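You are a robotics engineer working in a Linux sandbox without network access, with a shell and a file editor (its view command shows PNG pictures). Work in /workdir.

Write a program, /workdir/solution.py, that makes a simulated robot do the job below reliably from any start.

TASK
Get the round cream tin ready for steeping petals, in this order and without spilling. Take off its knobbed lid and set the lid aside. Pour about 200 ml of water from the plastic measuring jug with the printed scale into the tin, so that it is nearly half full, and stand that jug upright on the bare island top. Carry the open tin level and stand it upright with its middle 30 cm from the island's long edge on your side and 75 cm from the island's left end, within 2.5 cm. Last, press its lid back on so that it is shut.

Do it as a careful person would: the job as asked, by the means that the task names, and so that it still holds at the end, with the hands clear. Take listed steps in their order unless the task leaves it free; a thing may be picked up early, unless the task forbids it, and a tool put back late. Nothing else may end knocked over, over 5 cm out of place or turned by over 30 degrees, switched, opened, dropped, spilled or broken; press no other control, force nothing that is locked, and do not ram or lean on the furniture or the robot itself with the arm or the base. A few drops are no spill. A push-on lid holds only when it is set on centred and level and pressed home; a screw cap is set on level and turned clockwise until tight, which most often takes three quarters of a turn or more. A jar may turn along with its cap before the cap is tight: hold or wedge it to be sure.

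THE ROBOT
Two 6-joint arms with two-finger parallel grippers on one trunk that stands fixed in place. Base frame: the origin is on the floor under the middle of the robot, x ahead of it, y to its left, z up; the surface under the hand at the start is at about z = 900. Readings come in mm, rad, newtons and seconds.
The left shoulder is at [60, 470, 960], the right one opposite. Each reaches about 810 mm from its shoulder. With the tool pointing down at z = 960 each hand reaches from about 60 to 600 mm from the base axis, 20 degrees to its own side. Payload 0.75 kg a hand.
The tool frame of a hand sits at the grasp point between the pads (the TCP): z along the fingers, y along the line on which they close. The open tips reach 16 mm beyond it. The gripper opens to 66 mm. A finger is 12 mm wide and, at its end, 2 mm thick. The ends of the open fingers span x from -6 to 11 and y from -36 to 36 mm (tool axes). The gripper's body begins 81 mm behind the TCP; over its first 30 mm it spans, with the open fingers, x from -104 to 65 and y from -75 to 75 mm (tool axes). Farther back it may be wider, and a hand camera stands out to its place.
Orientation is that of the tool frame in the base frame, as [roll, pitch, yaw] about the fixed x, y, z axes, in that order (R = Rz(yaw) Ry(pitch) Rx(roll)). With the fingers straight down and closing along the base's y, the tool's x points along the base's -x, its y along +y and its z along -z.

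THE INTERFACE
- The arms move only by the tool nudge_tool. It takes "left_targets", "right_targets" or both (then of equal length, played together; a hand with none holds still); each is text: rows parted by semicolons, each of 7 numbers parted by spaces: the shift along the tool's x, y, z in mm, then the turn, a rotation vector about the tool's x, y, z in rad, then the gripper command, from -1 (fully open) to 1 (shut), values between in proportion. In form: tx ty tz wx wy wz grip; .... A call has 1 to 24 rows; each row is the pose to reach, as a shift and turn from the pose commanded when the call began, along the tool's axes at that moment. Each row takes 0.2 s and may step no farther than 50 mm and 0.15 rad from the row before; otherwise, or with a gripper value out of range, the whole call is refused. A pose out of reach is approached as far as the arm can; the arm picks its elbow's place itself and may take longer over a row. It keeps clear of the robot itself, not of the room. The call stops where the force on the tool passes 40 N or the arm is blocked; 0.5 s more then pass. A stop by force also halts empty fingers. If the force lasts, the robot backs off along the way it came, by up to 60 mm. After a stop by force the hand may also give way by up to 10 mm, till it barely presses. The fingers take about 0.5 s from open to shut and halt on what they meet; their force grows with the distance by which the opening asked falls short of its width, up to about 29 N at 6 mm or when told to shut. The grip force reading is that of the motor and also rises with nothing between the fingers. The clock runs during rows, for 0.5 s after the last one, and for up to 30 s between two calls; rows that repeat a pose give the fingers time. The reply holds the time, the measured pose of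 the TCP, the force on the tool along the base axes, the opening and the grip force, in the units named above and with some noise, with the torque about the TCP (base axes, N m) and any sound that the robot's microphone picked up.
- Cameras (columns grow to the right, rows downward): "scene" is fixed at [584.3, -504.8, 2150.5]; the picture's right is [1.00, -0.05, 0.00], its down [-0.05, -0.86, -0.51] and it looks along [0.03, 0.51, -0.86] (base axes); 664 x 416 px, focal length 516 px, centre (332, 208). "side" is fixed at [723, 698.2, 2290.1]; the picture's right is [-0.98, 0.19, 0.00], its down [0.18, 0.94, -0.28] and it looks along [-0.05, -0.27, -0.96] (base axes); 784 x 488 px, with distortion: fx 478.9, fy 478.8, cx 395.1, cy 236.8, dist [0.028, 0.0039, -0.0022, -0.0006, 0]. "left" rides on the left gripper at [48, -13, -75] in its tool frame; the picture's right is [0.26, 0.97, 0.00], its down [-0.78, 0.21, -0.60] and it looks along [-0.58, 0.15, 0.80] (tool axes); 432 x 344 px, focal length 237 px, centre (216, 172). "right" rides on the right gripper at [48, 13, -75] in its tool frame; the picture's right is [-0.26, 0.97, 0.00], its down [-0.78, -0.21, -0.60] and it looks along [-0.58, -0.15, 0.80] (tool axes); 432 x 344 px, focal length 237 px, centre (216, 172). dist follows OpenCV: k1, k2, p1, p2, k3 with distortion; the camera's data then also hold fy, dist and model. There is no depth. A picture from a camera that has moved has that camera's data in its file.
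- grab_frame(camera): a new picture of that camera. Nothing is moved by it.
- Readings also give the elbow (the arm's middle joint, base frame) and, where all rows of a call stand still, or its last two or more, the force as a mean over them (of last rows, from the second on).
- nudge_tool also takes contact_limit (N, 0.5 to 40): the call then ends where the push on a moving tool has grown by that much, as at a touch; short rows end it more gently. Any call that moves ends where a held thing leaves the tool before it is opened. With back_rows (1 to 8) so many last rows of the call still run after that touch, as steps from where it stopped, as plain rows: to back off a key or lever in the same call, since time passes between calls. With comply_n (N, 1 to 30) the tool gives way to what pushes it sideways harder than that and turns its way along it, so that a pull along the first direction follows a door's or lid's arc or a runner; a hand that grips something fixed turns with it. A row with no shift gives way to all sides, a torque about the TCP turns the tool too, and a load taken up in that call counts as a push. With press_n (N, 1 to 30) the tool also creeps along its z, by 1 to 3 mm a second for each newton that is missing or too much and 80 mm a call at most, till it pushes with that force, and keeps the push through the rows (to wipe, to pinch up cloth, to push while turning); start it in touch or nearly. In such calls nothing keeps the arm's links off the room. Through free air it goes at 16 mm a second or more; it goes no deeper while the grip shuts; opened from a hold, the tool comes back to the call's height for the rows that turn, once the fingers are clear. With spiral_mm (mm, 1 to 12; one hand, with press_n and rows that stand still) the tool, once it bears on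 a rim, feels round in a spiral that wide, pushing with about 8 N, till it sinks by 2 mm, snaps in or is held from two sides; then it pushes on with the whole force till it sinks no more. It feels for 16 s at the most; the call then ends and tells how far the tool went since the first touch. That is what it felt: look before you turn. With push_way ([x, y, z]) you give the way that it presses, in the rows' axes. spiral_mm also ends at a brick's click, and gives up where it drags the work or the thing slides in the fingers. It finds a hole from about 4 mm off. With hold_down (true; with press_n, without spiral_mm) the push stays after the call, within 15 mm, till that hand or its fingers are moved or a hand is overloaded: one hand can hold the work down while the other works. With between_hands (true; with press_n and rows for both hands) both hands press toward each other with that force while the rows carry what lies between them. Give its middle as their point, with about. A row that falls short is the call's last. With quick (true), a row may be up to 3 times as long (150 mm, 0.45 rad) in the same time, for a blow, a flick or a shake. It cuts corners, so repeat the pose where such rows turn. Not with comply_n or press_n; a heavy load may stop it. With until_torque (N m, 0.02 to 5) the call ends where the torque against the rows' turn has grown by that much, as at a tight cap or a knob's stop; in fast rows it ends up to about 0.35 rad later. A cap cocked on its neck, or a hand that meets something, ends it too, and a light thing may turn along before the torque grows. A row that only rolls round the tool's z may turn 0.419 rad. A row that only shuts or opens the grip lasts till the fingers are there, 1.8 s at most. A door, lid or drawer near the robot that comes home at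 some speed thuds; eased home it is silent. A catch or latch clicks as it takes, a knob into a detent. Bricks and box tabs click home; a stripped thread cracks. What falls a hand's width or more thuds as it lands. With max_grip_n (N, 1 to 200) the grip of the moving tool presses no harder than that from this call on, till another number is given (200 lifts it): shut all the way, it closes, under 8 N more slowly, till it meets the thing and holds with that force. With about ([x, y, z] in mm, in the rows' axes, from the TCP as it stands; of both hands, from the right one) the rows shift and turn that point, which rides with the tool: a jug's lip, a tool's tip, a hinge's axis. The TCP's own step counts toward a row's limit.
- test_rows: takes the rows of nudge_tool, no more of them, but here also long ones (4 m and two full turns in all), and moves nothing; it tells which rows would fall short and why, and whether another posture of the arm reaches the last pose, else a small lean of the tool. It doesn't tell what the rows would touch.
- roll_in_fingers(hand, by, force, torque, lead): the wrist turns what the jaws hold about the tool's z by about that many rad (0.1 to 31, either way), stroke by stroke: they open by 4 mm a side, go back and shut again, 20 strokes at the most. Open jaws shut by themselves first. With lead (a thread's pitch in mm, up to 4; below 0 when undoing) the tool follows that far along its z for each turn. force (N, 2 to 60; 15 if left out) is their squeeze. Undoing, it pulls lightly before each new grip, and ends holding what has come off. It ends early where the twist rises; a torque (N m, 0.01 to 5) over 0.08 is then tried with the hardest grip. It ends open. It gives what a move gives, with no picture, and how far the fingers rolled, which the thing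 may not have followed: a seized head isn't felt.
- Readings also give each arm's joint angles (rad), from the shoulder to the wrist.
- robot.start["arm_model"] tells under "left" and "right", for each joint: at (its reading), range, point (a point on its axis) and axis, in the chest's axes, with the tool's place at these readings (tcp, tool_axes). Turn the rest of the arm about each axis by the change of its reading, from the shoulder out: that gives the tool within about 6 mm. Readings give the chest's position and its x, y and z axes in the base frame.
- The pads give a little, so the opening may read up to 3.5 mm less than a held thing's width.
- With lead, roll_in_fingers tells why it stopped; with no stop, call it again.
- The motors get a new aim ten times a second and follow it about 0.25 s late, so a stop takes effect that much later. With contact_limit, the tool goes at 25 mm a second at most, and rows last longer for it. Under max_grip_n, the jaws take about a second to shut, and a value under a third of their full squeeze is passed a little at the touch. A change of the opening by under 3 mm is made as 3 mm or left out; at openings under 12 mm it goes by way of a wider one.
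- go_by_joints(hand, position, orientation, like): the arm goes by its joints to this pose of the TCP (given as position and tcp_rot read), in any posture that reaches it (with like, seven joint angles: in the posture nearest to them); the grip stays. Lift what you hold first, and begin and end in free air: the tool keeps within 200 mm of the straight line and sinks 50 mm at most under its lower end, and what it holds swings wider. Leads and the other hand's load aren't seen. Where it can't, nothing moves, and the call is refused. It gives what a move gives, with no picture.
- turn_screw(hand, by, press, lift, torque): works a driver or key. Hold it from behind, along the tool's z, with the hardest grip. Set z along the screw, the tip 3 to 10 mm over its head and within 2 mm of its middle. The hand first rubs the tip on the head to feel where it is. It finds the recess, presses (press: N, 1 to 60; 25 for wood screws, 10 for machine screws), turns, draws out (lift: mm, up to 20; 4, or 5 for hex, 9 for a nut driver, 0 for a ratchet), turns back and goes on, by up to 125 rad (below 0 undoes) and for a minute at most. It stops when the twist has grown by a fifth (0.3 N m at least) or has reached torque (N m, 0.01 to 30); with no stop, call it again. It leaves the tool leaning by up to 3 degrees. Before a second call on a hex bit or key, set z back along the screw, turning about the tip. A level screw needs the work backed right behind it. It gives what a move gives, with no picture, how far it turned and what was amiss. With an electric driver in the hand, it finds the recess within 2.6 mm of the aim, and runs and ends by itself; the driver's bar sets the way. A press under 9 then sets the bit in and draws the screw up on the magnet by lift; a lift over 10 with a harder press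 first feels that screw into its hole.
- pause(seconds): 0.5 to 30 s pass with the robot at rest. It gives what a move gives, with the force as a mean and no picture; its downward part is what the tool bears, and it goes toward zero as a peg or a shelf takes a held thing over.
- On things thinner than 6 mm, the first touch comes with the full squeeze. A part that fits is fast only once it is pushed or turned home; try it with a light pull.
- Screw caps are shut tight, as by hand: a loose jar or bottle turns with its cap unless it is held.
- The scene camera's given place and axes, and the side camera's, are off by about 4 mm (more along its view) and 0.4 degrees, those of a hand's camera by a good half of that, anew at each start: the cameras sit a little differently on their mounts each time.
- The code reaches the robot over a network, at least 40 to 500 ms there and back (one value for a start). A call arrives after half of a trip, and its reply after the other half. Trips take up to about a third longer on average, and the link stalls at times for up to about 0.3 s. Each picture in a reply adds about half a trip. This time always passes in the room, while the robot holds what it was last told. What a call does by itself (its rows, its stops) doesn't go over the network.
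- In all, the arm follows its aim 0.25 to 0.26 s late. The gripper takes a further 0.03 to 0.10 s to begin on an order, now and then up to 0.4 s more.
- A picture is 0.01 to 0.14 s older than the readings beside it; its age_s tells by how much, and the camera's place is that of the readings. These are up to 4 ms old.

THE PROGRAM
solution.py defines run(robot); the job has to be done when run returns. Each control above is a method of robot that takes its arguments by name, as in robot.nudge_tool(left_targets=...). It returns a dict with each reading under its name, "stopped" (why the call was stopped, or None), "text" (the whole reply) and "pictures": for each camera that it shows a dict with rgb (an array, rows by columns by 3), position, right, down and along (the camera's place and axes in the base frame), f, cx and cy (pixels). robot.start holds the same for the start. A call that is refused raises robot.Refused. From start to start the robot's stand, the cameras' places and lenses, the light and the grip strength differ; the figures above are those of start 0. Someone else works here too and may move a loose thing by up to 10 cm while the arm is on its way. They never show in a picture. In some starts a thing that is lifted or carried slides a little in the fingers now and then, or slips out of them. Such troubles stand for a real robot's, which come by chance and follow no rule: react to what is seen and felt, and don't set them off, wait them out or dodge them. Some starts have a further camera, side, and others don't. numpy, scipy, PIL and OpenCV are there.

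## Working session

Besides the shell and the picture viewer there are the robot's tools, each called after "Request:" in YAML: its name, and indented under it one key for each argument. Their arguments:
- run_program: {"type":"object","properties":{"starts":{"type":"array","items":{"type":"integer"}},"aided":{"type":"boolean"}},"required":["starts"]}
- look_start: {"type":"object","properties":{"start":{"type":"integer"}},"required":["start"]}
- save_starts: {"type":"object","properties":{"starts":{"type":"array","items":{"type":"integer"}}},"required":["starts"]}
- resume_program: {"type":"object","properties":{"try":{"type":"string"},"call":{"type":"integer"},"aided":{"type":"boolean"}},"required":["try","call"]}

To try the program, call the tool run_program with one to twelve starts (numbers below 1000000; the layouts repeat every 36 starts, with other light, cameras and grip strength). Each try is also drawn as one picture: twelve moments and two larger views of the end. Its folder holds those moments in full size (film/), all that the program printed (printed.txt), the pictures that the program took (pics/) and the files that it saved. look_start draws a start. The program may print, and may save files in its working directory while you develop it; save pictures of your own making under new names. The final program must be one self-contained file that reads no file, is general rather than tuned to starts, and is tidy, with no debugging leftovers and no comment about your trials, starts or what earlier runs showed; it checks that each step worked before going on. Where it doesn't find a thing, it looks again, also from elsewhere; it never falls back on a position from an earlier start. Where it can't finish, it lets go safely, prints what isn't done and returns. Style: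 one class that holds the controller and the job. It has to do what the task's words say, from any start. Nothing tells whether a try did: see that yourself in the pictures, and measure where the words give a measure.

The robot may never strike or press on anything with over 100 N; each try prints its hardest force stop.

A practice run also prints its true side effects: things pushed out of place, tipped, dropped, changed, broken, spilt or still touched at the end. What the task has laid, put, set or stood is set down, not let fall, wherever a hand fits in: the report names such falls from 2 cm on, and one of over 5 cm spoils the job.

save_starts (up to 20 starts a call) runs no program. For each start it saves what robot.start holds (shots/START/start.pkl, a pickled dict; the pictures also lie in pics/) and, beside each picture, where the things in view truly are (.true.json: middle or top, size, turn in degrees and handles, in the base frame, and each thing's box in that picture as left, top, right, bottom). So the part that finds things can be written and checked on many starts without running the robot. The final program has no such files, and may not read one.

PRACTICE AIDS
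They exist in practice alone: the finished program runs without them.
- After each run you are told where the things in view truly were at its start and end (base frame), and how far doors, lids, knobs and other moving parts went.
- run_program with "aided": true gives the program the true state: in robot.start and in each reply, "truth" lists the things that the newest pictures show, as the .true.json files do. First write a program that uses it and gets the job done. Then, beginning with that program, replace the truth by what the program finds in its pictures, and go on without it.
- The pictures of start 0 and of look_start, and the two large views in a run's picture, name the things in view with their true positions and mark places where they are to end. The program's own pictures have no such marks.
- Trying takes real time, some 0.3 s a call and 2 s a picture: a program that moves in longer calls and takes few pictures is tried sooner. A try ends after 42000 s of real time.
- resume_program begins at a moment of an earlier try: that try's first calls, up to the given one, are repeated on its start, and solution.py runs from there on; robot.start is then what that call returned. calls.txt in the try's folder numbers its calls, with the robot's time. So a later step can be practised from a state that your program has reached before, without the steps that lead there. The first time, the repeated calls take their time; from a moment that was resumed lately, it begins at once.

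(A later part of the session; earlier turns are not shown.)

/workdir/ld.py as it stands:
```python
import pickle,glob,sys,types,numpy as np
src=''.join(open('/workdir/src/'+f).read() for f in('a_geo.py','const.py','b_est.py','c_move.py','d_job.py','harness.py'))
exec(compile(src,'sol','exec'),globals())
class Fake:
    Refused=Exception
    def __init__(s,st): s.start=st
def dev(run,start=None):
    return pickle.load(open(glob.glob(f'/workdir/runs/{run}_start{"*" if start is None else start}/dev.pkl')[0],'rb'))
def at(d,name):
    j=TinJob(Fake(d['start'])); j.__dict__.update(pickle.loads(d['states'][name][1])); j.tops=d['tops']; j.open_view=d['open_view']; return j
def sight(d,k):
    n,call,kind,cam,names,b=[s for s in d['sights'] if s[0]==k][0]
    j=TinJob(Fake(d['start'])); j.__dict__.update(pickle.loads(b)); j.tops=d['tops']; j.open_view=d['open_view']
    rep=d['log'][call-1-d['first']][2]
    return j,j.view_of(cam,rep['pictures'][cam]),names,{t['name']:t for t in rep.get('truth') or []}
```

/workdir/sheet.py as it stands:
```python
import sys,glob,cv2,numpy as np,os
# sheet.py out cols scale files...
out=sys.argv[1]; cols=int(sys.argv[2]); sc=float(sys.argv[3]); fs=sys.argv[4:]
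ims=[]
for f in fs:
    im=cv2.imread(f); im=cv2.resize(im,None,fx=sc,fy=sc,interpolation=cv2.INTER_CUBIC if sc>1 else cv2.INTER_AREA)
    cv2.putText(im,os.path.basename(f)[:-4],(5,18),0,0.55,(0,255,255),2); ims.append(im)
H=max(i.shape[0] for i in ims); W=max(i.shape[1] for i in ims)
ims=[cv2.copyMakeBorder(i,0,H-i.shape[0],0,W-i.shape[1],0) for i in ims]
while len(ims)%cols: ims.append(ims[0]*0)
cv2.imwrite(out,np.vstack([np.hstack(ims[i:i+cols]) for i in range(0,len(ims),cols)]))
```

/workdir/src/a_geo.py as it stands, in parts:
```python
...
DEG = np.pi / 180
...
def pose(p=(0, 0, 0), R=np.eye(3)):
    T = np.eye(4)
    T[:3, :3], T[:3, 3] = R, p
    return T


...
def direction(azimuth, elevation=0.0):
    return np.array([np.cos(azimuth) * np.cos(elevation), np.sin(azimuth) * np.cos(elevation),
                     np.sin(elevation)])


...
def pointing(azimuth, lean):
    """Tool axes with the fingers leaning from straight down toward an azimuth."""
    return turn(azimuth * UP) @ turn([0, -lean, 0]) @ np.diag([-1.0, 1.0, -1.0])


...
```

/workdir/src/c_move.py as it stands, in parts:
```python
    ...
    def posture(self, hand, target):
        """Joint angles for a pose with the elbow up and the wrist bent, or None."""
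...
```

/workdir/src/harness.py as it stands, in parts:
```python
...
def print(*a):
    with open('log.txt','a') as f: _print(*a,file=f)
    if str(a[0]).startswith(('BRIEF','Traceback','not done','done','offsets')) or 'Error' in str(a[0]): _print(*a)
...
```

Request:
run_program:
  starts: [1,3,4,5]
  aided: true

```text
start 1: the program ran to its end; ended at 348 s after 142 calls; force stops 0; side effects: none; picture: runs/015_start1/film.png
truly, at the start (base frame, mm): petal tin middle [410.0, 70.0, 940.0], turned -90.0 degrees; measuring jug middle [410.0, -165.0, 972.0], turned -90.0 degrees; island top top [710.0, 350.0, 900.0], turned -90.0 degrees; lid middle [410.0, 70.0, 988.0], turned -90.0 degrees; rose petal middle [336.0, -574.0, 903.0], turned -19.0 degrees; rose middle [420.0, -566.0, 926.0], turned -106.0 degrees; stem offcut middle [356.0, -620.0, 902.0], turned 175.0 degrees; short rose middle [468.0, -473.0, 932.0], turned -130.0 degrees; rose middle [442.0, -566.0, 925.0], turned -119.0 degrees; rose middle [476.0, -580.0, 942.0], turned -130.0 degrees; rose middle [446.0, -602.0, 920.0], turned -133.0 degrees; rose middle [488.0, -620.0, 929.0], turned -131.0 degrees; rose leaf middle [444.0, -689.0, 902.0], turned -101.0 degrees; rose leaf middle [490.0, -658.0, 902.0], turned 96.0 degrees; rose middle [505.0, -615.0, 928.0], turned -138.0 degrees; rose petal middle [587.0, -448.0, 902.0], turned 149.0 degrees
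truly, at the end (base frame, mm): petal tin middle [552.0, 195.0, 940.0], turned -74.0 degrees; measuring jug middle [408.0, -163.0, 972.0], turned -88.0 degrees; island top top [710.0, 350.0, 900.0], turned -90.0 degrees; lid middle [552.0, 195.0, 988.0], turned -73.0 degrees; rose middle [420.0, -566.0, 926.0], turned -106.0 degrees; short rose middle [468.0, -473.0, 932.0], turned -130.0 degrees; rose middle [476.0, -580.0, 942.0], turned -130.0 degrees; rose middle [442.0, -566.0, 925.0], turned -119.0 degrees; rose leaf middle [540.0, 337.0, 901.0], turned 76.0 degrees; rose middle [446.0, -602.0, 920.0], turned -133.0 degrees; rose leaf middle [545.0, -183.0, 902.0], turned -61.0 degrees; petal bowl middle [630.0, 380.0, 934.0], turned -90.0 degrees; rose petal middle [587.0, -448.0, 902.0], turned 149.0 degrees; rose middle [488.0, -620.0, 929.0], turned -131.0 degrees; rose petal middle [612.0, -404.0, 902.0], turned -4.0 degrees; rose middle [505.0, -615.0, 928.0], turned -138.0 degrees
truly, parts that move: kitchen scale tare button slides from 0 (shut) to 2 (open) mm: -0 at the start, -0 to -0 on the way, -0 at the end
done
offsets [-0.8  0.1 -0.1  2.3 -0.4  1.5] [-0.1 -0.8  0.7  1.  -2.5  1. ] real 471
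BRIEF jug321 0 0 0 0 jug321 0

start 3: the program ran to its end; ended at 288 s after 142 calls; force stops 0; side effects: none; picture: runs/015_start3/film.png
truly, at the start (base frame, mm): petal tin middle [410.0, 70.0, 940.0], turned -90.0 degrees; measuring jug middle [410.0, -165.0, 972.0], turned -90.0 degrees; island top top [710.0, 350.0, 900.0], turned -90.0 degrees; lid middle [410.0, 70.0, 988.0], turned -90.0 degrees; rose petal middle [336.0, -574.0, 903.0], turned -19.0 degrees; rose middle [420.0, -566.0, 926.0], turned -106.0 degrees; stem offcut middle [356.0, -620.0, 902.0], turned 175.0 degrees; short rose middle [468.0, -473.0, 932.0], turned -130.0 degrees; rose middle [442.0, -566.0, 925.0], turned -119.0 degrees; rose middle [476.0, -580.0, 942.0], turned -130.0 degrees; rose middle [446.0, -602.0, 920.0], turned -133.0 degrees; rose middle [488.0, -620.0, 929.0], turned -131.0 degrees; rose leaf middle [444.0, -689.0, 902.0], turned -101.0 degrees; rose leaf middle [490.0, -658.0, 902.0], turned 96.0 degrees; rose leaf middle [540.0, 337.0, 901.0], turned 76.0 degrees; rose middle [505.0, -615.0, 928.0], turned -138.0 degrees
truly, at the end (base frame, mm): petal tin middle [550.0, 199.0, 940.0], turned -75.0 degrees; measuring jug middle [410.0, -164.0, 972.0], turned -90.0 degrees; island top top [710.0, 350.0, 900.0], turned -90.0 degrees; lid middle [550.0, 199.0, 988.0], turned -73.0 degrees; rose middle [420.0, -566.0, 926.0], turned -106.0 degrees; short rose middle [468.0, -473.0, 932.0], turned -130.0 degrees; rose middle [476.0, -580.0, 942.0], turned -130.0 degrees; rose middle [442.0, -566.0, 925.0], turned -119.0 degrees; rose leaf middle [540.0, 337.0, 901.0], turned 76.0 degrees; rose middle [446.0, -602.0, 920.0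], turned -133.0 degrees; rose leaf middle [545.0, -183.0, 902.0], turned -61.0 degrees; rose petal middle [587.0, -448.0, 902.0], turned 149.0 degrees; rose middle [488.0, -620.0, 929.0], turned -131.0 degrees; petal bowl middle [630.0, 380.0, 934.0], turned -90.0 degrees; rose petal middle [612.0, -404.0, 902.0], turned -4.0 degrees; stem offcut middle [612.0, -222.0, 903.0], turned -124.0 degrees
truly, parts that move: kitchen scale tare button slides from 0 (shut) to 2 (open) mm: -0 at the start, -0 to -0 on the way, -0 at the end
done
offsets [ 1.4  0.1 -0.1 -2.1 -1.8  1.7] [-0.8  0.2 -0.1  0.5  1.4  0.3] real 396
BRIEF jug321 0 0 0 0 jug321 0

start 4: the program ran to its end; ended at 612 s after 230 calls; force stops 0; side effects: none; picture: runs/015_start4/film.png
truly, at the start (base frame, mm): petal tin middle [410.0, 70.0, 940.0], turned -90.0 degrees; measuring jug middle [410.0, -165.0, 972.0], turned -90.0 degrees; island top top [710.0, 350.0, 900.0], turned -90.0 degrees; lid middle [410.0, 70.0, 988.0], turned -90.0 degrees; rose petal middle [336.0, -574.0, 903.0], turned -19.0 degrees; rose middle [420.0, -566.0, 926.0], turned -106.0 degrees; stem offcut middle [356.0, -620.0, 902.0], turned 175.0 degrees; short rose middle [468.0, -473.0, 932.0], turned -130.0 degrees; rose middle [442.0, -566.0, 925.0], turned -119.0 degrees; rose middle [476.0, -580.0, 942.0], turned -130.0 degrees; rose middle [446.0, -602.0, 920.0], turned -133.0 degrees; rose middle [488.0, -620.0, 929.0], turned -131.0 degrees; rose leaf middle [444.0, -689.0, 902.0], turned -101.0 degrees; rose leaf middle [490.0, -658.0, 902.0], turned 96.0 degrees; rose middle [505.0, -615.0, 928.0], turned -138.0 degrees; rose petal middle [587.0, -448.0, 902.0], turned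 149.0 degrees
truly, at the end (base frame, mm): petal tin middle [335.0, 288.0, 953.0], turned -89.0 degrees; measuring jug middle [445.0, -194.0, 972.0], turned -54.0 degrees; island top top [710.0, 350.0, 900.0], turned -90.0 degrees; lid middle [378.0, 340.0, 922.0], turned -69.0 degrees; rose middle [420.0, -566.0, 926.0], turned -106.0 degrees; short rose middle [468.0, -473.0, 932.0], turned -130.0 degrees; rose middle [476.0, -580.0, 942.0], turned -130.0 degrees; rose leaf middle [540.0, 337.0, 901.0], turned 76.0 degrees; rose middle [442.0, -566.0, 925.0], turned -119.0 degrees; rose middle [446.0, -602.0, 920.0], turned -133.0 degrees; rose leaf middle [545.0, -183.0, 902.0], turned -61.0 degrees; petal bowl middle [630.0, 380.0, 934.0], turned -90.0 degrees; rose petal middle [587.0, -448.0, 902.0], turned 149.0 degrees; rose middle [488.0, -620.0, 929.0], turned -131.0 degrees; rose petal middle [612.0, -404.0, 902.0], turned -4.0 degrees; stem offcut middle [612.0, -222.0, 903.0], turned -124.0 degrees
truly, parts that move: kitchen scale tare button slides from 0 (shut) to 2 (open) mm: -0 at the start, -0 to -0 on the way, -0 at the end
not done: pour the water, carry the tin to its place, shut the tin
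offsets [-0.2  0.1  0.3  0.1  2.2 -1.2] [ 0.4 -0.4  0.3 -1.   1.4  0.6] real 627
BRIEF jug329 0 LETGO:the jug could not be gripped jug329 0 LETGO:the jug could not be gripped jug329 0 LETGO:the jug could not be gripped jug321 LETGO:the tin could not be made out from near by

start 5: the program ran to its end; ended at 390 s after 221 calls; force stops 0; side effects: none; picture: runs/015_start5/film.png
truly, at the start (base frame, mm): petal tin middle [410.0, -30.0, 940.0], turned -90.0 degrees; measuring jug middle [410.0, -265.0, 972.0], turned -90.0 degrees; island top top [710.0, 250.0, 900.0], turned -90.0 degrees; lid middle [410.0, -30.0, 988.0], turned -90.0 degrees; rose middle [420.0, -666.0, 926.0], turned -106.0 degrees; short rose middle [468.0, -573.0, 932.0], turned -130.0 degrees; rose petal middle [336.0, -674.0, 903.0], turned -19.0 degrees; rose middle [442.0, -666.0, 925.0], turned -119.0 degrees; rose middle [476.0, -680.0, 942.0], turned -130.0 degrees; rose middle [446.0, -702.0, 920.0], turned -133.0 degrees; stem offcut middle [356.0, -720.0, 902.0], turned 175.0 degrees; rose middle [488.0, -720.0, 929.0], turned -131.0 degrees; rose petal middle [587.0, -548.0, 902.0], turned 149.0 degrees; rose leaf middle [545.0, -283.0, 902.0], turned -61.0 degrees; rose middle [505.0, -715.0, 928.0], turned -138.0 degrees; rose petal middle [612.0, -504.0, 902.0], turned -4.0 degrees
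truly, at the end (base frame, mm): petal tin middle [549.0, 92.0, 940.0], turned -67.0 degrees; measuring jug middle [410.0, -265.0, 972.0], turned -90.0 degrees; island top top [710.0, 250.0, 900.0], turned -90.0 degrees; lid middle [349.0, 346.0, 922.0], turned -60.0 degrees; rose leaf middle [545.0, -283.0, 902.0], turned -61.0 degrees; rose leaf middle [540.0, 237.0, 901.0], turned 76.0 degrees; rose middle [420.0, -666.0, 926.0], turned -106.0 degrees; short rose middle [468.0, -573.0, 932.0], turned -130.0 degrees; rose petal middle [568.0, -184.0, 903.0], turned 19.0 degrees; stem offcut middle [612.0, -322.0, 903.0], turned -124.0 degrees; petal bowl middle [630.0, 280.0, 934.0], turned -90.0 degrees; rose middle [476.0, -680.0, 942.0], turned -130.0 degrees; rose middle [442.0, -666.0, 925.0], turned -119.0 degrees; gift card middle [580.0, 480.0, 900.0], turned -86.0 degrees; bud vase middle [400.0, 650.0, 975.0], turned -90.0 degrees; rose petal middle [612.0, -504.0, 902.0], turned -4.0 degrees
truly, parts that move: kitchen scale tare button slides from 0 (shut) to 2 (open) mm: -0 at the start, -0 to -0 on the way, -0 at the end; top left island unit drawer slides from 0 (shut) to 475 (open) mm: 0 at the start, 0 to 0 on the way, 0 at the end
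not done: shut the tin
offsets [ 0.9 -0.2  0.6 -2.2 -0.6 -0.2] [ 0.2 -0.3  0.3 -0.9  0.1  0.4] real 560
BRIEF jug321 0 0 0 0 jug321 0 LETGO:the left hand can't reach [ 558.   84. 1034.] LETGO:the left hand can't reach [ 558.   83. 1034.] LETGO:the left hand can't reach [ 558.   83. 1034.] LETGO:the left hand can't reach [ 557.   83. 1034.]
```

```bash
cd /workdir; ls -l --time-style=full-iso runs/015_start*/o001.jpg runs/015_start*/dev.pkl | awk '{print $7,$9}'; grep -n "" runs/015_start4/log.txt | sed -n '14,112p' | cut -d: -f2- | cut -c1-170
```

```text
09:30:04.174640563 runs/015_start1/dev.pkl
09:22:17.017614654 runs/015_start1/o001.jpg
09:28:50.034637436 runs/015_start3/dev.pkl
09:22:16.869680159 runs/015_start3/o001.jpg
09:32:40.334647150 runs/015_start4/dev.pkl
09:22:17.157781025 runs/015_start4/o001.jpg
09:31:33.530644332 runs/015_start5/dev.pkl
09:22:15.848926039 runs/015_start5/o001.jpg
c21 left [ 241.2  221.  1111.6] err [-0.  -0.6  0.4] 0.5deg F [ 11.2 -11.6  10.1] w 65.9
  #7 c22 fit left ok q=0.94 shown=0.06 
  ISLAND (np.float64(17.335605054578284), np.float64(-260.0), np.float64(0.026179938779914945), np.float64(16.973876718924515), np.float64(944.0))
  corner [236.  950.7 900. ] 0.6466647111609122 goal [544.5 204.2 900. ]
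== take_off_lid call 21 t=52.8
c23 left [ 386.    99.4 1072.6] err [-0.6  1.3 -4.4] 0.6deg F [-11.9  12.5  -6.4] w 65.9
  #8 c24 fit left ok q=0.98 shown=0.62 tin [407.2  74.6 940. ] tilt 0.0 ERR [-2.8  4.6  0. ] tilt 0
c25 left [ 397.2   86.1 1037.6] err [-0.2  0.4 -3.2] 0.6deg F [ 0.5 -2.   6.1] w 49.9
c26 left [ 397.6   85.5 1037. ] err [ 0.2 -0.3 -3.7] 0.4deg F [10.3 -9.9  4.4] w 49.9
c27 left [ 397.5   85.5 1040.7] err [ 0.2 -0.3 -0. ] 0.3deg F [-4.6  5.8 -8.3] w 49.9
  #9 c28 fit left ok q=0.97 shown=0.57 tin [407.   74.8 940. ] tilt 0.0 ERR [-3.   4.8  0. ] tilt 0
c29 left [ 406.8   74.7 1010.6] err [-0.2 -0.1  1.6] 0.3deg F [-1.3  0.1  7.7] w 50.2
c30 fingers left 0 -> 19.8
  !! call 31 nudge_tool None ['heard: pop']
c31 left [ 408.7   73.9 1051.5] err [ 1.1  0.1 -4.1] 0.5deg F [-3.4  4.5 -9.8] w 19.8
  #10 c32 fit left ok q=0.95 shown=0.40 lid [ 408.4   73.5 1029.6] tilt 0.3 ERR [-3.6  4.5 -0.4] tilt 0
c33 left [ 383.8  191.9 1048.5] err [-0.4 -1.2 -3.2] 0.6deg F [ 11.8 -11.6   5.9] w 19.8
c34 left [359.2 319.7 974.7] err [-0.4 -0.6  1.6] 0.3deg F [12.3 -8.6  2.7] w 19.8
  #11 c35 fit left ok q=0.95 shown=0.39 lid [359.7 319.3 952.4] tilt 0.1 ERR [-7.3  3.3 -0.6] tilt 0
c36 left [358.8 321.2 955.9] err [-0.6  0.8  0.8] 0.3deg F [ 1.6 -0.5  7.8] w 19.8
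c37 left [360.4 320.4 943.2] err [ 0.9 -0.   4.1] 0.9deg F [-5.5  1.7 12.5] w 19.8
c38 fingers left 50 -> 49.9
c39 left [ 329.7  335.4 1012.6] err [-0.4  0.3  1.7] 0.6deg F [  2.    0.6 -10.4] w 49.9
c40 left [ 290.3  360.4 1065.9] err [-1.8  1.   2.6] 0.5deg F [  0.1  -1.9 -10.6] w 65.9
  #12 c41 fit left ok q=0.97 shown=0.99 lid [360.5 320.5 921. ] tilt 0.0 ERR [-7.5  4.5 -1. ] tilt 0
== pour call 40 t=91.0
c44 right [ 363.1  -19.7 1093.9] err [-0.5  0.9 -8. ] 0.9deg F [18.3 18.5  9.5] w 65.9
  #13 c45 fit right ok q=0.95 shown=0.99 tin [405.6  71.8 940. ] tilt 0.0 ERR [-5.4  2.8  0. ] tilt 0
c47 right [ 419.  -258.8 1140.8] err [ 0.1 -0.7 -1. ] 0.2deg F [17.7  3.   6.5] w 65.9
  #14 c48 fit right ok q=0.58 shown=0.98 jug [ 394.5 -157.6  972.5] tilt 0.0 yaw 41 ERR [-15.5   7.4   0.5] tilt 0
c51 right [ 287.3 -187.2 1146.2] err [-1.8 -2.3  4. ] 0.7deg F [ 2.7 10.7  7.5] w 65.9
  #15 c52 fit right ok q=0.59 shown=0.99 jug [ 392.4 -158.3  972.5] tilt 0.0 yaw 41 ERR [-17.6   6.7   0.5] tilt 0
c55 right [ 335.  -251.1 1146.2] err [-2.6 -1.4  3.8] 0.8deg F [8.8 5.3 7.2] w 65.9
  #16 c56 fit right ok q=0.62 shown=0.96 jug [ 392.1 -158.5  972.5] tilt 0.0 yaw 41 ERR [-17.9   6.5   0.5] tilt 0
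  JUG 329 ml level 43.75 step 0.044
  PLAN (np.float64(102.56844035115599), array([  50.1,    4. ,   54.9, -102.5,   35.9,    1. ]), array([ 72.4,  36.1, 119.1, -58.2, 105.3, 125.5]))
c58 left [ 488.4  147.5 1134.2] err [ 2.3 -0.  -2.3] 0.1deg F [-7.   3.9 -1.9] w 65.9
  #17 c59 fit left ok q=0.94 shown=0.98 tin [405.4  70.9 940. ] tilt 0.0 ERR [-5.6  1.9  0. ] tilt 0
  TIN 0 ml level 63.75 step 0.003 tipped -0.0 spout [  51.2 -174.8  144. ]
c61 right [ 282.5 -155.4 1011.9] err [-1.4  1.1 -5.8] 0.7deg F [0.5 2.  5.9] w 65.9
  #18 c62 fit right NO q=0.28 shown=0.30 jug [ 392.1 -159.2  972.5] tilt 0.0 yaw 41 ERR [-17.9   5.8   0.5] tilt 0
  #19 c62 search right NO q=0.53 shown=0.40 jug [ 392.1 -159.2  972.5] tilt 0.0 yaw 41 ERR [-17.9   5.8   0.5] tilt 0
c63 right [ 245.2 -113.2 1028. ] err [-0.2 -0.5 -4.4] 0.9deg F [ -1.5 -16.7  -1.9] w 65.9
c65 right [ 323.8 -194.4 1112.8] err [ 0.8 -0.3 -1.3] 0.4deg F [ 0.  -0.4  4.1] w 65.9
  #20 c66 fit right ok q=0.59 shown=0.97 jug [ 392.2 -159.   972.5] tilt 0.0 yaw 40 ERR [-17.8   6.    0.5] tilt 0
c68 right [ 283.3 -156.1 1015.5] err [-0.6 -0.1 -2.1] 0.3deg F [0.5 3.3 4.4] w 65.9
  #21 c69 fit right NO q=0.35 shown=0.29 jug [ 392.2 -159.   972.5] tilt 0.0 yaw 40 ERR [-17.8   6.    0.5] tilt 0
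  #22 c69 search right NO q=0.58 shown=0.31 jug [ 392.2 -159.   972.5] tilt 0.0 yaw 40 ERR [-17.8   6.    0.5] tilt 0
c70 right [ 245.1 -111.4 1033.2] err [-1.3  1.5 -2.7] 0.3deg F [ -1.3 -18.9  -2.6] w 65.9
c72 right [ 323.1 -195.5 1115.5] err [ 0.1 -1.6  1.3] 0.3deg F [ 0.6 -1.7  4. ] w 65.9
  #23 c73 fit right ok q=0.60 shown=0.98 jug [ 392.2 -158.9  972.5] tilt 0.0 yaw 40 ERR [-17.8   6.1   0.5] tilt 0
c75 right [ 284.6 -156.5 1015.9] err [ 0.7 -0.7 -1.8] 0.3deg F [ 0.5 -2.3  2.2] w 65.9
  #24 c76 fit right NO q=0.32 shown=0.28 jug [ 392.2 -158.9  972.5] tilt 0.0 yaw 40 ERR [-17.8   6.1   0.5] tilt 0
  #25 c76 search right NO q=0.38 shown=0.33 jug [ 392.2 -158.9  972.5] tilt 0.0 yaw 40 ERR [-17.8   6.1   0.5] tilt 0
c77 right [ 247.9 -113.6 1035.1] err [ 0.5 -0.2 -1.3] 0.3deg F [ -1.2 -19.1  -2. ] w 65.9
c79 right [ 322.6 -194.9 1115.9] err [-0.3 -1.1  1.7] 0.3deg F [0.  1.8 6.7] w 65.9
  #26 c80 fit right ok q=0.62 shown=0.96 jug [ 392.2 -158.9  972.5] tilt 0.0 yaw 40 ERR [-17.8   6.1   0.5] tilt 0
c82 right [ 284.1 -153.7 1016.8] err [ 0.2  2.  -0.9] 0.4deg F [1.4 2.7 4.5] w 65.9
  #27 c83 fit right NO q=0.35 shown=0.29 jug [ 392.2 -158.9  972.5] tilt 0.0 yaw 40 ERR [-17.8   6.1   0.5] tilt 0
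  #28 c83 search right NO q=0.59 shown=0.31 jug [ 392.2 -158.9  972.5] tilt 0.0 yaw 40 ERR [-17.8   6.1   0.5] tilt 0
c84 right [ 246.3 -110.8 1034.8] err [-1.   0.2 -2.7] 0.3deg F [ -2.2 -18.8  -2.1] w 65.9
c86 right [ 323.8 -195.9 1115.9] err [ 0.9 -2.1  1.7] 0.2deg F [1.3 1.1 6.6] w 65.9
  #29 c87 fit right ok q=0.62 shown=0.96 jug [ 392.2 -158.9  972.5] tilt 0.0 yaw 40 ERR [-17.8   6.1   0.5] tilt 0
trouble: the jug could not be gripped
== pour+ call 86 t=242.1
c88 right [ 358.6  -15.  1102.7] err [ 0.7 -0.1 -3.9] 0.6deg F [-15.  -20.8 -12.5] w 65.9
  #30 c89 fit right ok q=0.94 shown=0.99 tin [404.7  69.9 940. ] tilt 0.0 ERR [-6.3  0.9  0. ] tilt 0
c90 right [ 396.1 -236.8 1155.6] err [ 0.3  0.1 -1.8] 0.5deg F [18.9 12.3 12.9] w 65.9
  #31 c91 fit right ok q=0.57 shown=0.99 jug [ 392.3 -159.   972.5] tilt 0.0 yaw 40 ERR [-17.7   6.    0.5] tilt 0
c92 right [ 315.3 -175.1 1159.9] err [ 0.5 -0.2  1.9] 0.4deg F [13.2 13.8 12.2] w 65.9
  #32 c93 fit right ok q=0.58 shown=0.99 jug [ 392.4 -158.9  972.5] tilt 0.0 yaw 40 ERR [-17.6   6.1   0.5] tilt 0
c94 right [ 360.4 -230.3 1156.4] err [-1.5  0.5 -1. ] 0.6deg F [-6.3 -3.2 -3.3] w 65.9
  #33 c95 fit right ok q=0.56 shown=0.99 jug [ 392.5 -158.8  972.5] tilt 0.0 yaw 40 ERR [-17.5   6.2   0.5] tilt 0
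  JUG 329 ml level 43.75 step 0.044
  PLAN (np.float64(102.42910136720761), array([  50. ,    3.9,   55.2, -102.5,   35.9,    1.1]), array([ 72.3,  36. , 119.2, -58. , 105.6, 125.5]))
c96 left [ 488.2  145.3 1134.3] err [ 1.  -0.7 -2.2] 0.2deg F [19.1 -7.2  9. ] w 65.9
  #34 c97 fit left ok q=0.96 shown=0.99 tin [405.1  70.  940. ] tilt 0.0 ERR [-5.9  1.   0. ] tilt 0
  TIN 0 ml level 64.75 step 0.003 tipped -0.0 spout [  52.3 -174.   144. ]
c99 right [ 284.2 -155.9 1017.7] err [-0.1 -0.2  0. ] 0.3deg F [0.4 2.9 5.6] w 65.9
  #35 c100 fit right NO q=0.32 shown=0.28 jug [ 392.6 -158.9  972.5] tilt 0.0 yaw 40 ERR [-17.4   6.1   0.5] tilt 0
  #36 c100 search right NO q=0.45 shown=0.32 jug [ 392.6 -158.9  972.5] tilt 0.0 yaw 40 ERR [-17.4   6.1   0.5] tilt 0
c101 right [ 248.4 -113.7 1037.1] err [ 0.9 -0.7 -1.5] 0.4deg F [ -1.2 -19.7  -1.2] w 65.9
c103 right [ 324.3 -195.  1114.8] err [ 1.  -1.3  0.7] 0.2deg F [1.7 1.  6.8] w 65.9
  #37 c104 fit right ok q=0.63 shown=0.95 jug [ 392.6 -158.9  972.5] tilt 0.0 yaw 40 ERR [-17.4   6.1   0.5] tilt 0
c106 right [ 284.2 -154.4 1016.7] err [-0.1  1.2 -1. ] 0.4deg F [0.7 3.3 5.8] w 65.9
  #38 c107 fit right NO q=0.35 shown=0.29 jug [ 392.6 -158.9  972.5] tilt 0.0 yaw 40 ERR [-17.4   6.1   0.5] tilt 0
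  #39 c107 search right NO q=0.56 shown=0.34 jug [ 392.6 -158.9  972.5] tilt 0.0 yaw 40 ERR [-17.4   6.1   0.5] tilt 0
c108 right [ 247.2 -111.9 1035.6] err [-0.1 -0.5 -1.9] 0.4deg F [ -1.7 -19.2  -1.9] w 65.9
c110 right [ 324.9 -196.4 1115.1] err [ 1.6 -2.7  0.9] 0.5deg F [1.2 0.3 8. ] w 65.9
  #40 c111 fit right ok q=0.62 shown=0.96 jug [ 392.6 -158.9  972.5] tilt 0.0 yaw 40 ERR [-17.4   6.1   0.5] tilt 0
c113 right [ 283.4 -156.5 1016.9] err [-0.9 -0.9 -0.7] 0.3deg F [1.5 3.8 5.6] w 65.9
  #41 c114 fit right NO q=0.37 shown=0.28 jug [ 392.6 -158.9  972.5] tilt 0.0 yaw 40 ERR [-17.4   6.1   0.5] tilt 0
  #42 c114 search right NO q=0.54 shown=0.37 jug [ 392.6 -158.9  972.5] tilt 0.0 yaw 40 ERR [-17.4   6.1   0.5] tilt 0
c115 right [ 246.2 -112.2 1036.7] err [-0.4  1.2 -0.9] 0.4deg F [ -1.8 -19.7  -1.7] w 65.9
c117 right [ 325.5 -195.1 1116. ] err [ 2.2 -1.4  1.8] 0.4deg F [1.4 0.  6.1] w 65.9
  #43 c118 fit right ok q=0.63 shown=0.95 jug [ 392.6 -158.9  972.5] tilt 0.0 yaw 40 ERR [-17.4   6.1   0.5] tilt 0
c120 right [ 284.  -155.9 1016.3] err [-0.3 -0.4 -1.3] 0.2deg F [-0.7 -4.1  2.9] w 65.9
  #44 c121 fit right NO q=0.33 shown=0.28 jug [ 392.6 -158.9  972.5] tilt 0.0 yaw 40 ERR [-17.4   6.1   0.5] tilt 0
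  #45 c121 search right NO q=0.51 shown=0.29 jug [ 392.6 -158.9  972.5] tilt 0.0 yaw 40 ERR [-17.4   6.1   0.5] tilt 0
```

View /workdir/runs/015_start4/film.png

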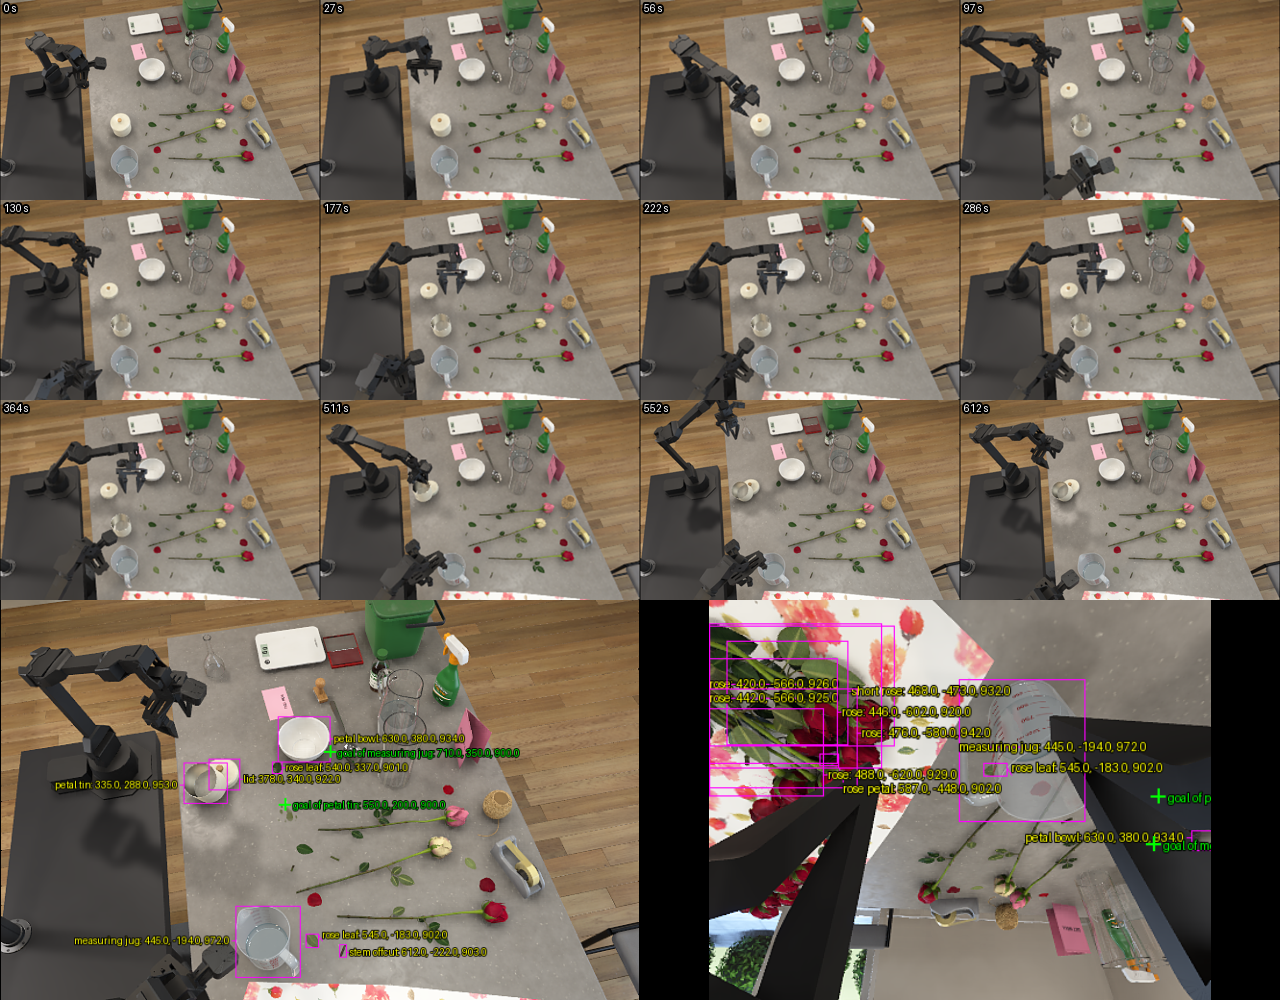

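```bash
cd /workdir && sed -n '3,5p' runs/015_start4/log.txt | cut -c1-170; grep -E "jug \[|!!|fingers" runs/015_start4/log.txt | sed -n '45,70p' | cut -c1-150; for s in 1 3; do echo; sed -n '/== hover/,$p' runs/015_start$s/log.txt | cut -c1-170|head -14; done;  grep -h -E "corner|PLAN|JUG" runs/015_start{1,3,5}/log.txt | cut -c1-170
```

```text
  #2 c4 search side ok q=0.71 shown=0.99 jug [ 402.2 -161.5  972.5] tilt 0.0 yaw 39 ERR [-7.8  3.5  0.5] tilt 0
c5 left [ 360.9  150.7 1083.8] err [ 0.8  1.1 -0.9] 0.2deg F [ 15.3 -10.4   6.5] w 65.9
  #3 c6 fit left ok q=0.98 shown=0.99 tin [411.   71.4 940. ] tilt 0.0 ERR [1.  1.4 0. ] tilt 0
  #59 c152 fit right NO q=0.38 shown=0.39 jug [ 434.4 -166.6  972.5] tilt 0.0 yaw -101 ERR [-10.6  27.4   0.5] tilt 0
  #60 c152 search right NO q=0.38 shown=0.37 jug [ 434.4 -166.6  972.5] tilt 0.0 yaw -101 ERR [-10.6  27.4   0.5] tilt 0
  #61 c156 fit right ok q=0.60 shown=0.98 jug [ 433.4 -166.3  972.5] tilt 0.0 yaw -99 ERR [-11.6  27.7   0.5] tilt 0
  #62 c159 fit right NO q=0.34 shown=0.39 jug [ 433.4 -166.3  972.5] tilt 0.0 yaw -99 ERR [-11.6  27.7   0.5] tilt 0
  #63 c159 search right NO q=0.32 shown=0.64 jug [ 433.4 -166.3  972.5] tilt 0.0 yaw -99 ERR [-11.6  27.7   0.5] tilt 0
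  #64 c163 fit right ok q=0.63 shown=0.98 jug [ 433.1 -166.1  972.5] tilt 0.0 yaw -99 ERR [-11.9  27.9   0.5] tilt 0
  #66 c167 fit right ok q=0.62 shown=0.99 jug [ 433.3 -165.9  972.5] tilt 0.0 yaw -98 ERR [-11.7  28.1   0.5] tilt 0
  #67 c169 fit right ok q=0.60 shown=0.95 jug [ 433.4 -165.8  972.5] tilt 0.0 yaw -99 ERR [-11.6  28.2   0.5] tilt 0
  #68 c171 fit right ok q=0.67 shown=0.99 jug [ 433.3 -165.8  972.5] tilt 0.0 yaw -99 ERR [-11.7  28.2   0.5] tilt 0
c178 fingers left 0 -> 4.8
  !! call 187 nudge_tool None ["left hand out of reach, approached as far as the arm can: row 1 (row 1: the arm can't take that pose from this posture
c188 fingers left 33 -> 32.6

== hover call 129 t=312.1
c130 left [ 564.4  188.4 1041.4] err [-0.5 -1.1 -2. ] 0.4deg F [-22.4  12.3  -9.6] w 19.9
c131 left [ 565.4  188.3 1030.7] err [ 0.5 -1.2 -2.7] 0.2deg F [ 24.3 -14.    9. ] w 19.9
c132 left [ 557.   192.8 1024.2] err [ 0.8 -1.6 -8.1] 0.7deg F [ 24.8 -15.1   6.4] w 19.9
c133 left [ 551.   195.2 1021.2] err [-0.4 -1.7 -4.6] 0.5deg F [ 21.1 -11.    5.6] w 19.9
  !! call 134 nudge_tool None ['heard: snap']
c134 left [ 551.1  195.6 1019.5] err [-0.4 -1.3  2.6] 0.4deg F [16.6 -9.8  6.9] w 19.9
c137 fingers left 50 -> 49.9
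c138 left [ 520.   212.6 1076.1] err [ 0.8 -2.5 -1.5] 0.3deg F [ 3.5 -1.6 -6.6] w 49.9
  #49 c139 fit right ok q=0.93 shown=0.99 tin [554.7 194.7 940. ] tilt 0.0 ERR [ 2.7 -0.3  0. ] tilt 0
  SEAT (True, array([-0.2, -0. , -0. ]), np.float64(0.6956397630516399), 'heard: snap', np.float64(4.371874382845819))
c140 left [ 316.1  320.5 1181.3] err [-3.7  0.6  1.4] 0.4deg F [ 9.5 -7.2  8.2] w 49.9
c142 right [ 320.  -322.1 1182.6] err [ 0.3 -1.9  2.7] 1.2deg F [11.4  7.6 11.6] w 65.5
done

== hover call 129 t=257.2
c130 left [ 564.3  190.5 1033. ] err [ 1.1  0.9 -2.6] 0.3deg F [-28.   12.9 -12. ] w 19.6
c131 left [ 564.9  190.7 1023.3] err [ 1.6  1.  -2.3] 0.6deg F [ 26.4 -13.9  11.4] w 19.6
c132 left [ 556.8  194.7 1016.1] err [ 2.3  0.1 -8.5] 0.8deg F [ 26.8 -15.4   8.9] w 19.6
  !! call 133 nudge_tool None ['heard: snap']
c133 left [ 552.5  197.7 1012.2] err [ 1.9  1.  -5.7] 0.9deg F [ 23.2 -11.8   6.5] w 19.6
c134 left [ 552.6  197.3 1012.7] err [2.  0.6 3.7] 0.5deg F [ 21.6 -11.9   8.5] w 19.6
c137 fingers left 50 -> 49.6
c138 left [ 520.6  215.7 1069.5] err [ 1.5  1.1 -7.1] 0.7deg F [-1.4 -0.4 -8.3] w 49.6
  #48 c139 fit right ok q=0.95 shown=0.99 tin [553.  193.9 940. ] tilt 0.0 ERR [ 3.  -5.1  0. ] tilt 0
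  SEAT (True, array([-0.3, -0.1,  0.2]), np.float64(1.0401215688536494), 'heard: snap', np.float64(0.6656225017900638))
c140 left [ 318.6  321.7 1181.4] err [-1.3  1.7  1.3] 0.5deg F [11.2 -5.3  9.2] w 49.6
c142 right [ 321.  -322.  1180.9] err [ 1.1 -2.   0.8] 1.3deg F [10.6  6.5  7.4] w 66.0
done
  corner [256.9 945.3 900. ] -0.8667892006640102 goal [545.5 190.8 900. ]
  JUG 321 ml level 43.25 step 0.052
  PLAN (np.float64(101.81402384200359), array([  49.4,   -5.3,   54.5, -102.3,   35.9,    0.8]), array([ 71.6,  36.4, 130.6, -83.1,  79.8, 119.9]))
  JUG 321 ml level 42.75 step 0.048
  corner [253.7 951.3 900. ] 0.1932442343827999 goal [556.2 202.3 900. ]
  JUG 321 ml level 43.25 step 0.065
  PLAN (np.float64(101.87381585971954), array([  49.5,   -5.1,   53.8, -102.2,   35.9,    0.5]), array([ 71.6,  36.8, 130.5, -83.1,  79.8, 119.9]))
  JUG 321 ml level 42.75 step 0.060
  corner [252.2 844.2 900. ] -0.20598397077333944 goal [549.5  93.1 900. ]
  JUG 321 ml level 42.75 step 0.042
  PLAN (np.float64(88.93280306959922), array([  37.7,  -19.2,   75.8, -104.4,   36.2,    9.4]), array([ 70.1,  23.7, 144.3, -80.9,  91.2, 122.4]))
  JUG 321 ml level 42.75 step 0.042
```

```bash
cd /workdir && sed -n '/== pour/,/== carry/p' runs/015_start5/log.txt | cut -c1-150 | tail -42; python3 sheet.py v/s.png 5 0.8 runs/015_start4/o0{02,14,15,16,18}.jpg runs/015_start1/o0{02,14,15,16,18}.jpg runs/015_start5/o0{02,15,16,17,19}.jpg
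```

```text
  #17 c48 fit left ok q=0.94 shown=0.92 tin [409.8 -30.8 940. ] tilt 0.0 ERR [-0.2  0.2  0. ] tilt 0
  TIN 0 ml level 24.75 step 0.004 tipped -0.0 spout [   0.1 -149.3  144. ]
c50 right [ 337.4 -344.8 1021.7] err [-0.4  1.   4.1] 1.1deg F [7.6 7.3 1.9] w 66.1
  #18 c51 fit right ok q=0.69 shown=0.27 jug [ 410.2 -265.2  972.5] tilt 0.0 yaw 90 ERR [ 0.2 -0.2  0.5] tilt 0
c52 right [ 375.3 -346.5 1000.8] err [-0.3 -0.7 -3.2] 0.6deg F [-9.6 -6.3 -0.1] w 26.9
c53 right [ 375.5 -346.7 1005.9] err [-0.1 -0.9  1.9] 0.4deg F [ 2.9 -1.2 -8.7] w 26.9
  #19 c54 fit right ok q=0.70 shown=0.13 jug [ 410.1 -265.2  972.5] tilt 0.0 yaw 90 ERR [ 0.1 -0.2  0.5] tilt 0
c55 right [ 408.5 -346.2  989.9] err [ 0.  -0.4 -2. ] 0.1deg F [-11.2  -5.1   0. ] w 26.9
c56 fingers right 0 -> 8.8
== jug gripped call 56 t=116.0
c57 right [ 408.3 -345.  1030.1] err [-1.5  1.1 -5.2] 1.6deg F [ -0.2   3.  -14.2] w 8.8
  #20 c58 fit side ok q=0.88 shown=0.78 jug [ 416.2 -264.9 1010.3] tilt 6.1 yaw 88 ERR [3.2 2.1 8.3] tilt 7
  #21 c59 fit scene ok q=0.92 shown=0.61 jug [ 414.9 -266.1 1007.6] tilt 6.4 yaw 88 ERR [1.9 0.9 4.6] tilt 7
  #22 c60 fit left ok q=0.92 shown=0.90 tin [409.5 -31.2 940. ] tilt 0.0 ERR [-0.5 -0.2  0. ] tilt 0
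  TIN 0 ml level 11.25 step 0.005 tipped 6.2 spout [   6.9 -142.6  169.5]
c61 right [ 400.8 -283.3 1008. ] err [-1.   0.1 -6.2] 2.0deg F [ -7.  -11.3  -4.5] w 8.8
c62 right [ 403.  -229.  1083.5] err [ 0.2  0.4 -5.6] 1.5deg F [ -5.7 -13.7  -9.1] w 8.8
  #23 c63 fit left ok q=0.91 shown=0.90 tin [409.5 -31.2 940. ] tilt 0.0 ERR [-0.5 -0.2  0. ] tilt 0
  TIN 0 ml level 26.25 step 0.003 tipped 41.5 spout [ -2.4 -34.3 115.9]
  #24 c64 fit left ok q=0.78 shown=0.70 jug [ 403.1 -180.3 1017.3] tilt 41.8 yaw 91 ERR [0.1 0.7 1.3] tilt 42
  #25 c65 fit side ok q=0.78 shown=0.87 jug [ 403.5 -182.  1017. ] tilt 42.0 yaw 91 ERR [ 0.5 -1.   1. ] tilt 42
  #26 c66 fit scene ok q=0.93 shown=0.64 jug [ 403.6 -182.  1017. ] tilt 42.1 yaw 91 ERR [ 0.6 -1.   1. ] tilt 42
c67 right [ 404.8 -192.3 1100.7] err [-0.8  0.1 -6.7] 1.5deg F [ -5.1 -15.   -7.8] w 8.8
  #27 c68 fit left ok q=0.91 shown=0.92 tin [410.4 -31.9 940. ] tilt 0.0 ERR [ 0.4 -0.9  0. ] tilt 0
  #28 c68 fit left ok q=0.87 shown=0.78 jug [ 405.8 -159.  1025.5] tilt 54.3 yaw 91 ERR [0.8 0.  1.5] tilt 54
  TIN 0 ml level 12.25 step 0.004 tipped 54.3 spout [ -3.  -19.3  98.3]
c69 right [ 404.  -220.8 1082.3] err [-0.5  1.1 -9.7] 1.7deg F [ 6.3 16.6 -4.2] w 8.8
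c70 right [ 403.  -282.3 1012. ] err [-0.4  0.4 -5.3] 2.0deg F [1.8 5.5 1.2] w 8.8
c71 right [ 408.  -345.7 1018.3] err [ 0.   0.3 -1. ] 1.2deg F [10.9 11.1 -4.8] w 8.8
  #29 c72 fit side ok q=0.87 shown=0.78 jug [ 410.1 -264.4 1000. ] tilt 0.7 yaw 91 ERR [ 0.1 -0.4  1. ] tilt 1
  #30 c73 fit scene ok q=0.93 shown=0.68 jug [ 410.4 -264.1 1000.9] tilt 0.6 yaw 90 ERR [ 0.4 -0.1  1.9] tilt 1
c74 right [ 408.3 -346.2 1003.5] err [0.5 0.2 1.3] 1.5deg F [0.9 0.2 4.3] w 8.8
c75 right [ 409.3 -347.1  990.4] err [ 1.4 -0.8  4.2] 0.8deg F [ 0.3 -1.8  8.3] w 8.8
c76 fingers right 27 -> 26.9
c77 right [ 339.7 -353.3 1024.3] err [-0.3 -1.2  5.5] 1.3deg F [10.6  5.8  1.1] w 26.9
c79 right [ 359.3 -334.5 1160.9] err [-0.8 -0.7  3.6] 0.7deg F [-12.   -4.6 -12.4] w 65.8
  #31 c80 fit right ok q=0.80 shown=0.95 jug [ 410.2 -266.9  972.5] tilt 0.0 yaw 91 ERR [ 0.2 -1.9  0.5] tilt 0
  JUG 321 ml level 42.75 step 0.042
c81 right [ 319.3 -322.4 1181.2] err [-0.4 -2.3  1.3] 1.3deg F [10.5  5.  11.6] w 65.8
  #32 c82 fit left ok q=0.91 shown=0.91 tin [410.5 -31.8 940. ] tilt 0.0 ERR [-0.5 -1.8  0. ] tilt 0
  TIN 0 ml level 11.25 step 0.006 tipped -0.0 spout [  -1.2 -150.1  144. ]
== carry_tin call 81 t=157.6
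```

View /workdir/v/s.png

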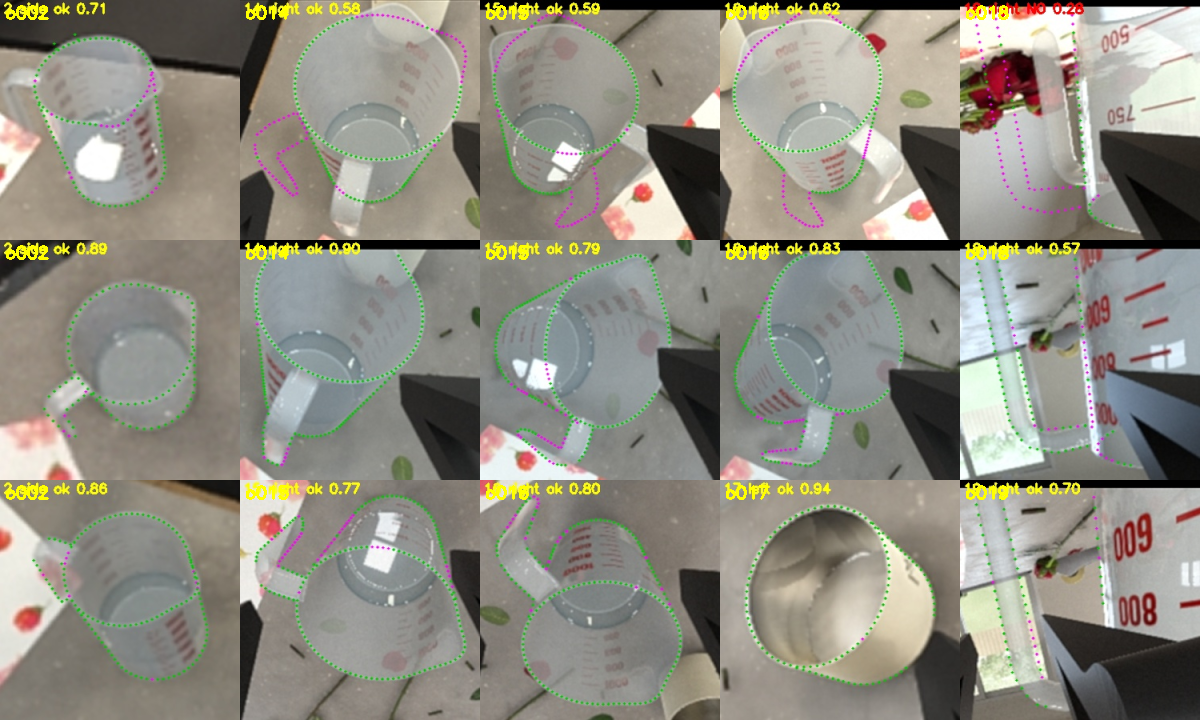

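```bash
cd /workdir && cat off.py | head -40; cat > t8.py <<'E'
from ld import *
d=dev('015',5); j=at(d,'pour')
sh=j.arms['left'].points[1]
for dist in (300,380,460,540,580,615,650,680,710,740):
    row=[]
    for lean in (18,25,32,39,46,53,60):
        p=np.r_[(sh+dist*direction(-40*DEG))[:2],1060]
        q=j.posture('left',pose(p,pointing(-40*DEG,lean*DEG)))
        p[2]=940; q2=j.posture('left',pose(p,pointing(-40*DEG,lean*DEG)))
        f=lambda q:'   -   ' if q is None else f'{q[2]/DEG:3.0f},{q[4]/DEG:3.0f}'
        row.append(f(q)+'/'+f(q2))
    print(dist,' | '.join(row))
E
python3 t8.py
```

```text
import pickle,glob,json,time,sys
import tools
from tools import load,start,truths,sheet
for f in('a_geo','const','b_est'): exec(open(f'/workdir/src/{f}.py').read())
TinJob.setup_motion=lambda s:None
np.set_printoptions(precision=2,suppress=True,linewidth=170)
def job(st): return TinJob(Record(start=st))
def overlay(j,view,names,size=420,full=False):
    e=j.model_edges(view,names); im=view.rgb[:,:,::-1].astype(np.uint8)
    if full or not len(e.pixels): lo=np.zeros(2); sc=size/max(im.shape[:2])
    else:
        lo=e.pixels.min(0)-10; hi=e.pixels.max(0)+10; sc=size/(hi-lo).max()
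    im=cv2.warpAffine(im,np.array([[sc,0,-lo[0]*sc],[0,sc,-lo[1]*sc]]),(size,size if not full else int(im.shape[0]*sc)),flags=cv2.INTER_CUBIC)
    if len(e.pixels):
        o,s=edge_peaks(view,e,3); g=(s*np.exp(-.5*(o/.7)**2)).max(1)
        for p,k in zip((e.pixels-lo)*sc,g): cv2.circle(im,(int(p[0]*16),int(p[1]*16)),20,(0,200,0) if k>.4 else(255,0,255),-1,cv2.LINE_AA,4)
    return im
def label(im,t): cv2.putText(im,t,(4,16),0,.5,(0,0,0),3); cv2.putText(im,t,(4,16),0,.5,(0,255,255),1); return im
```

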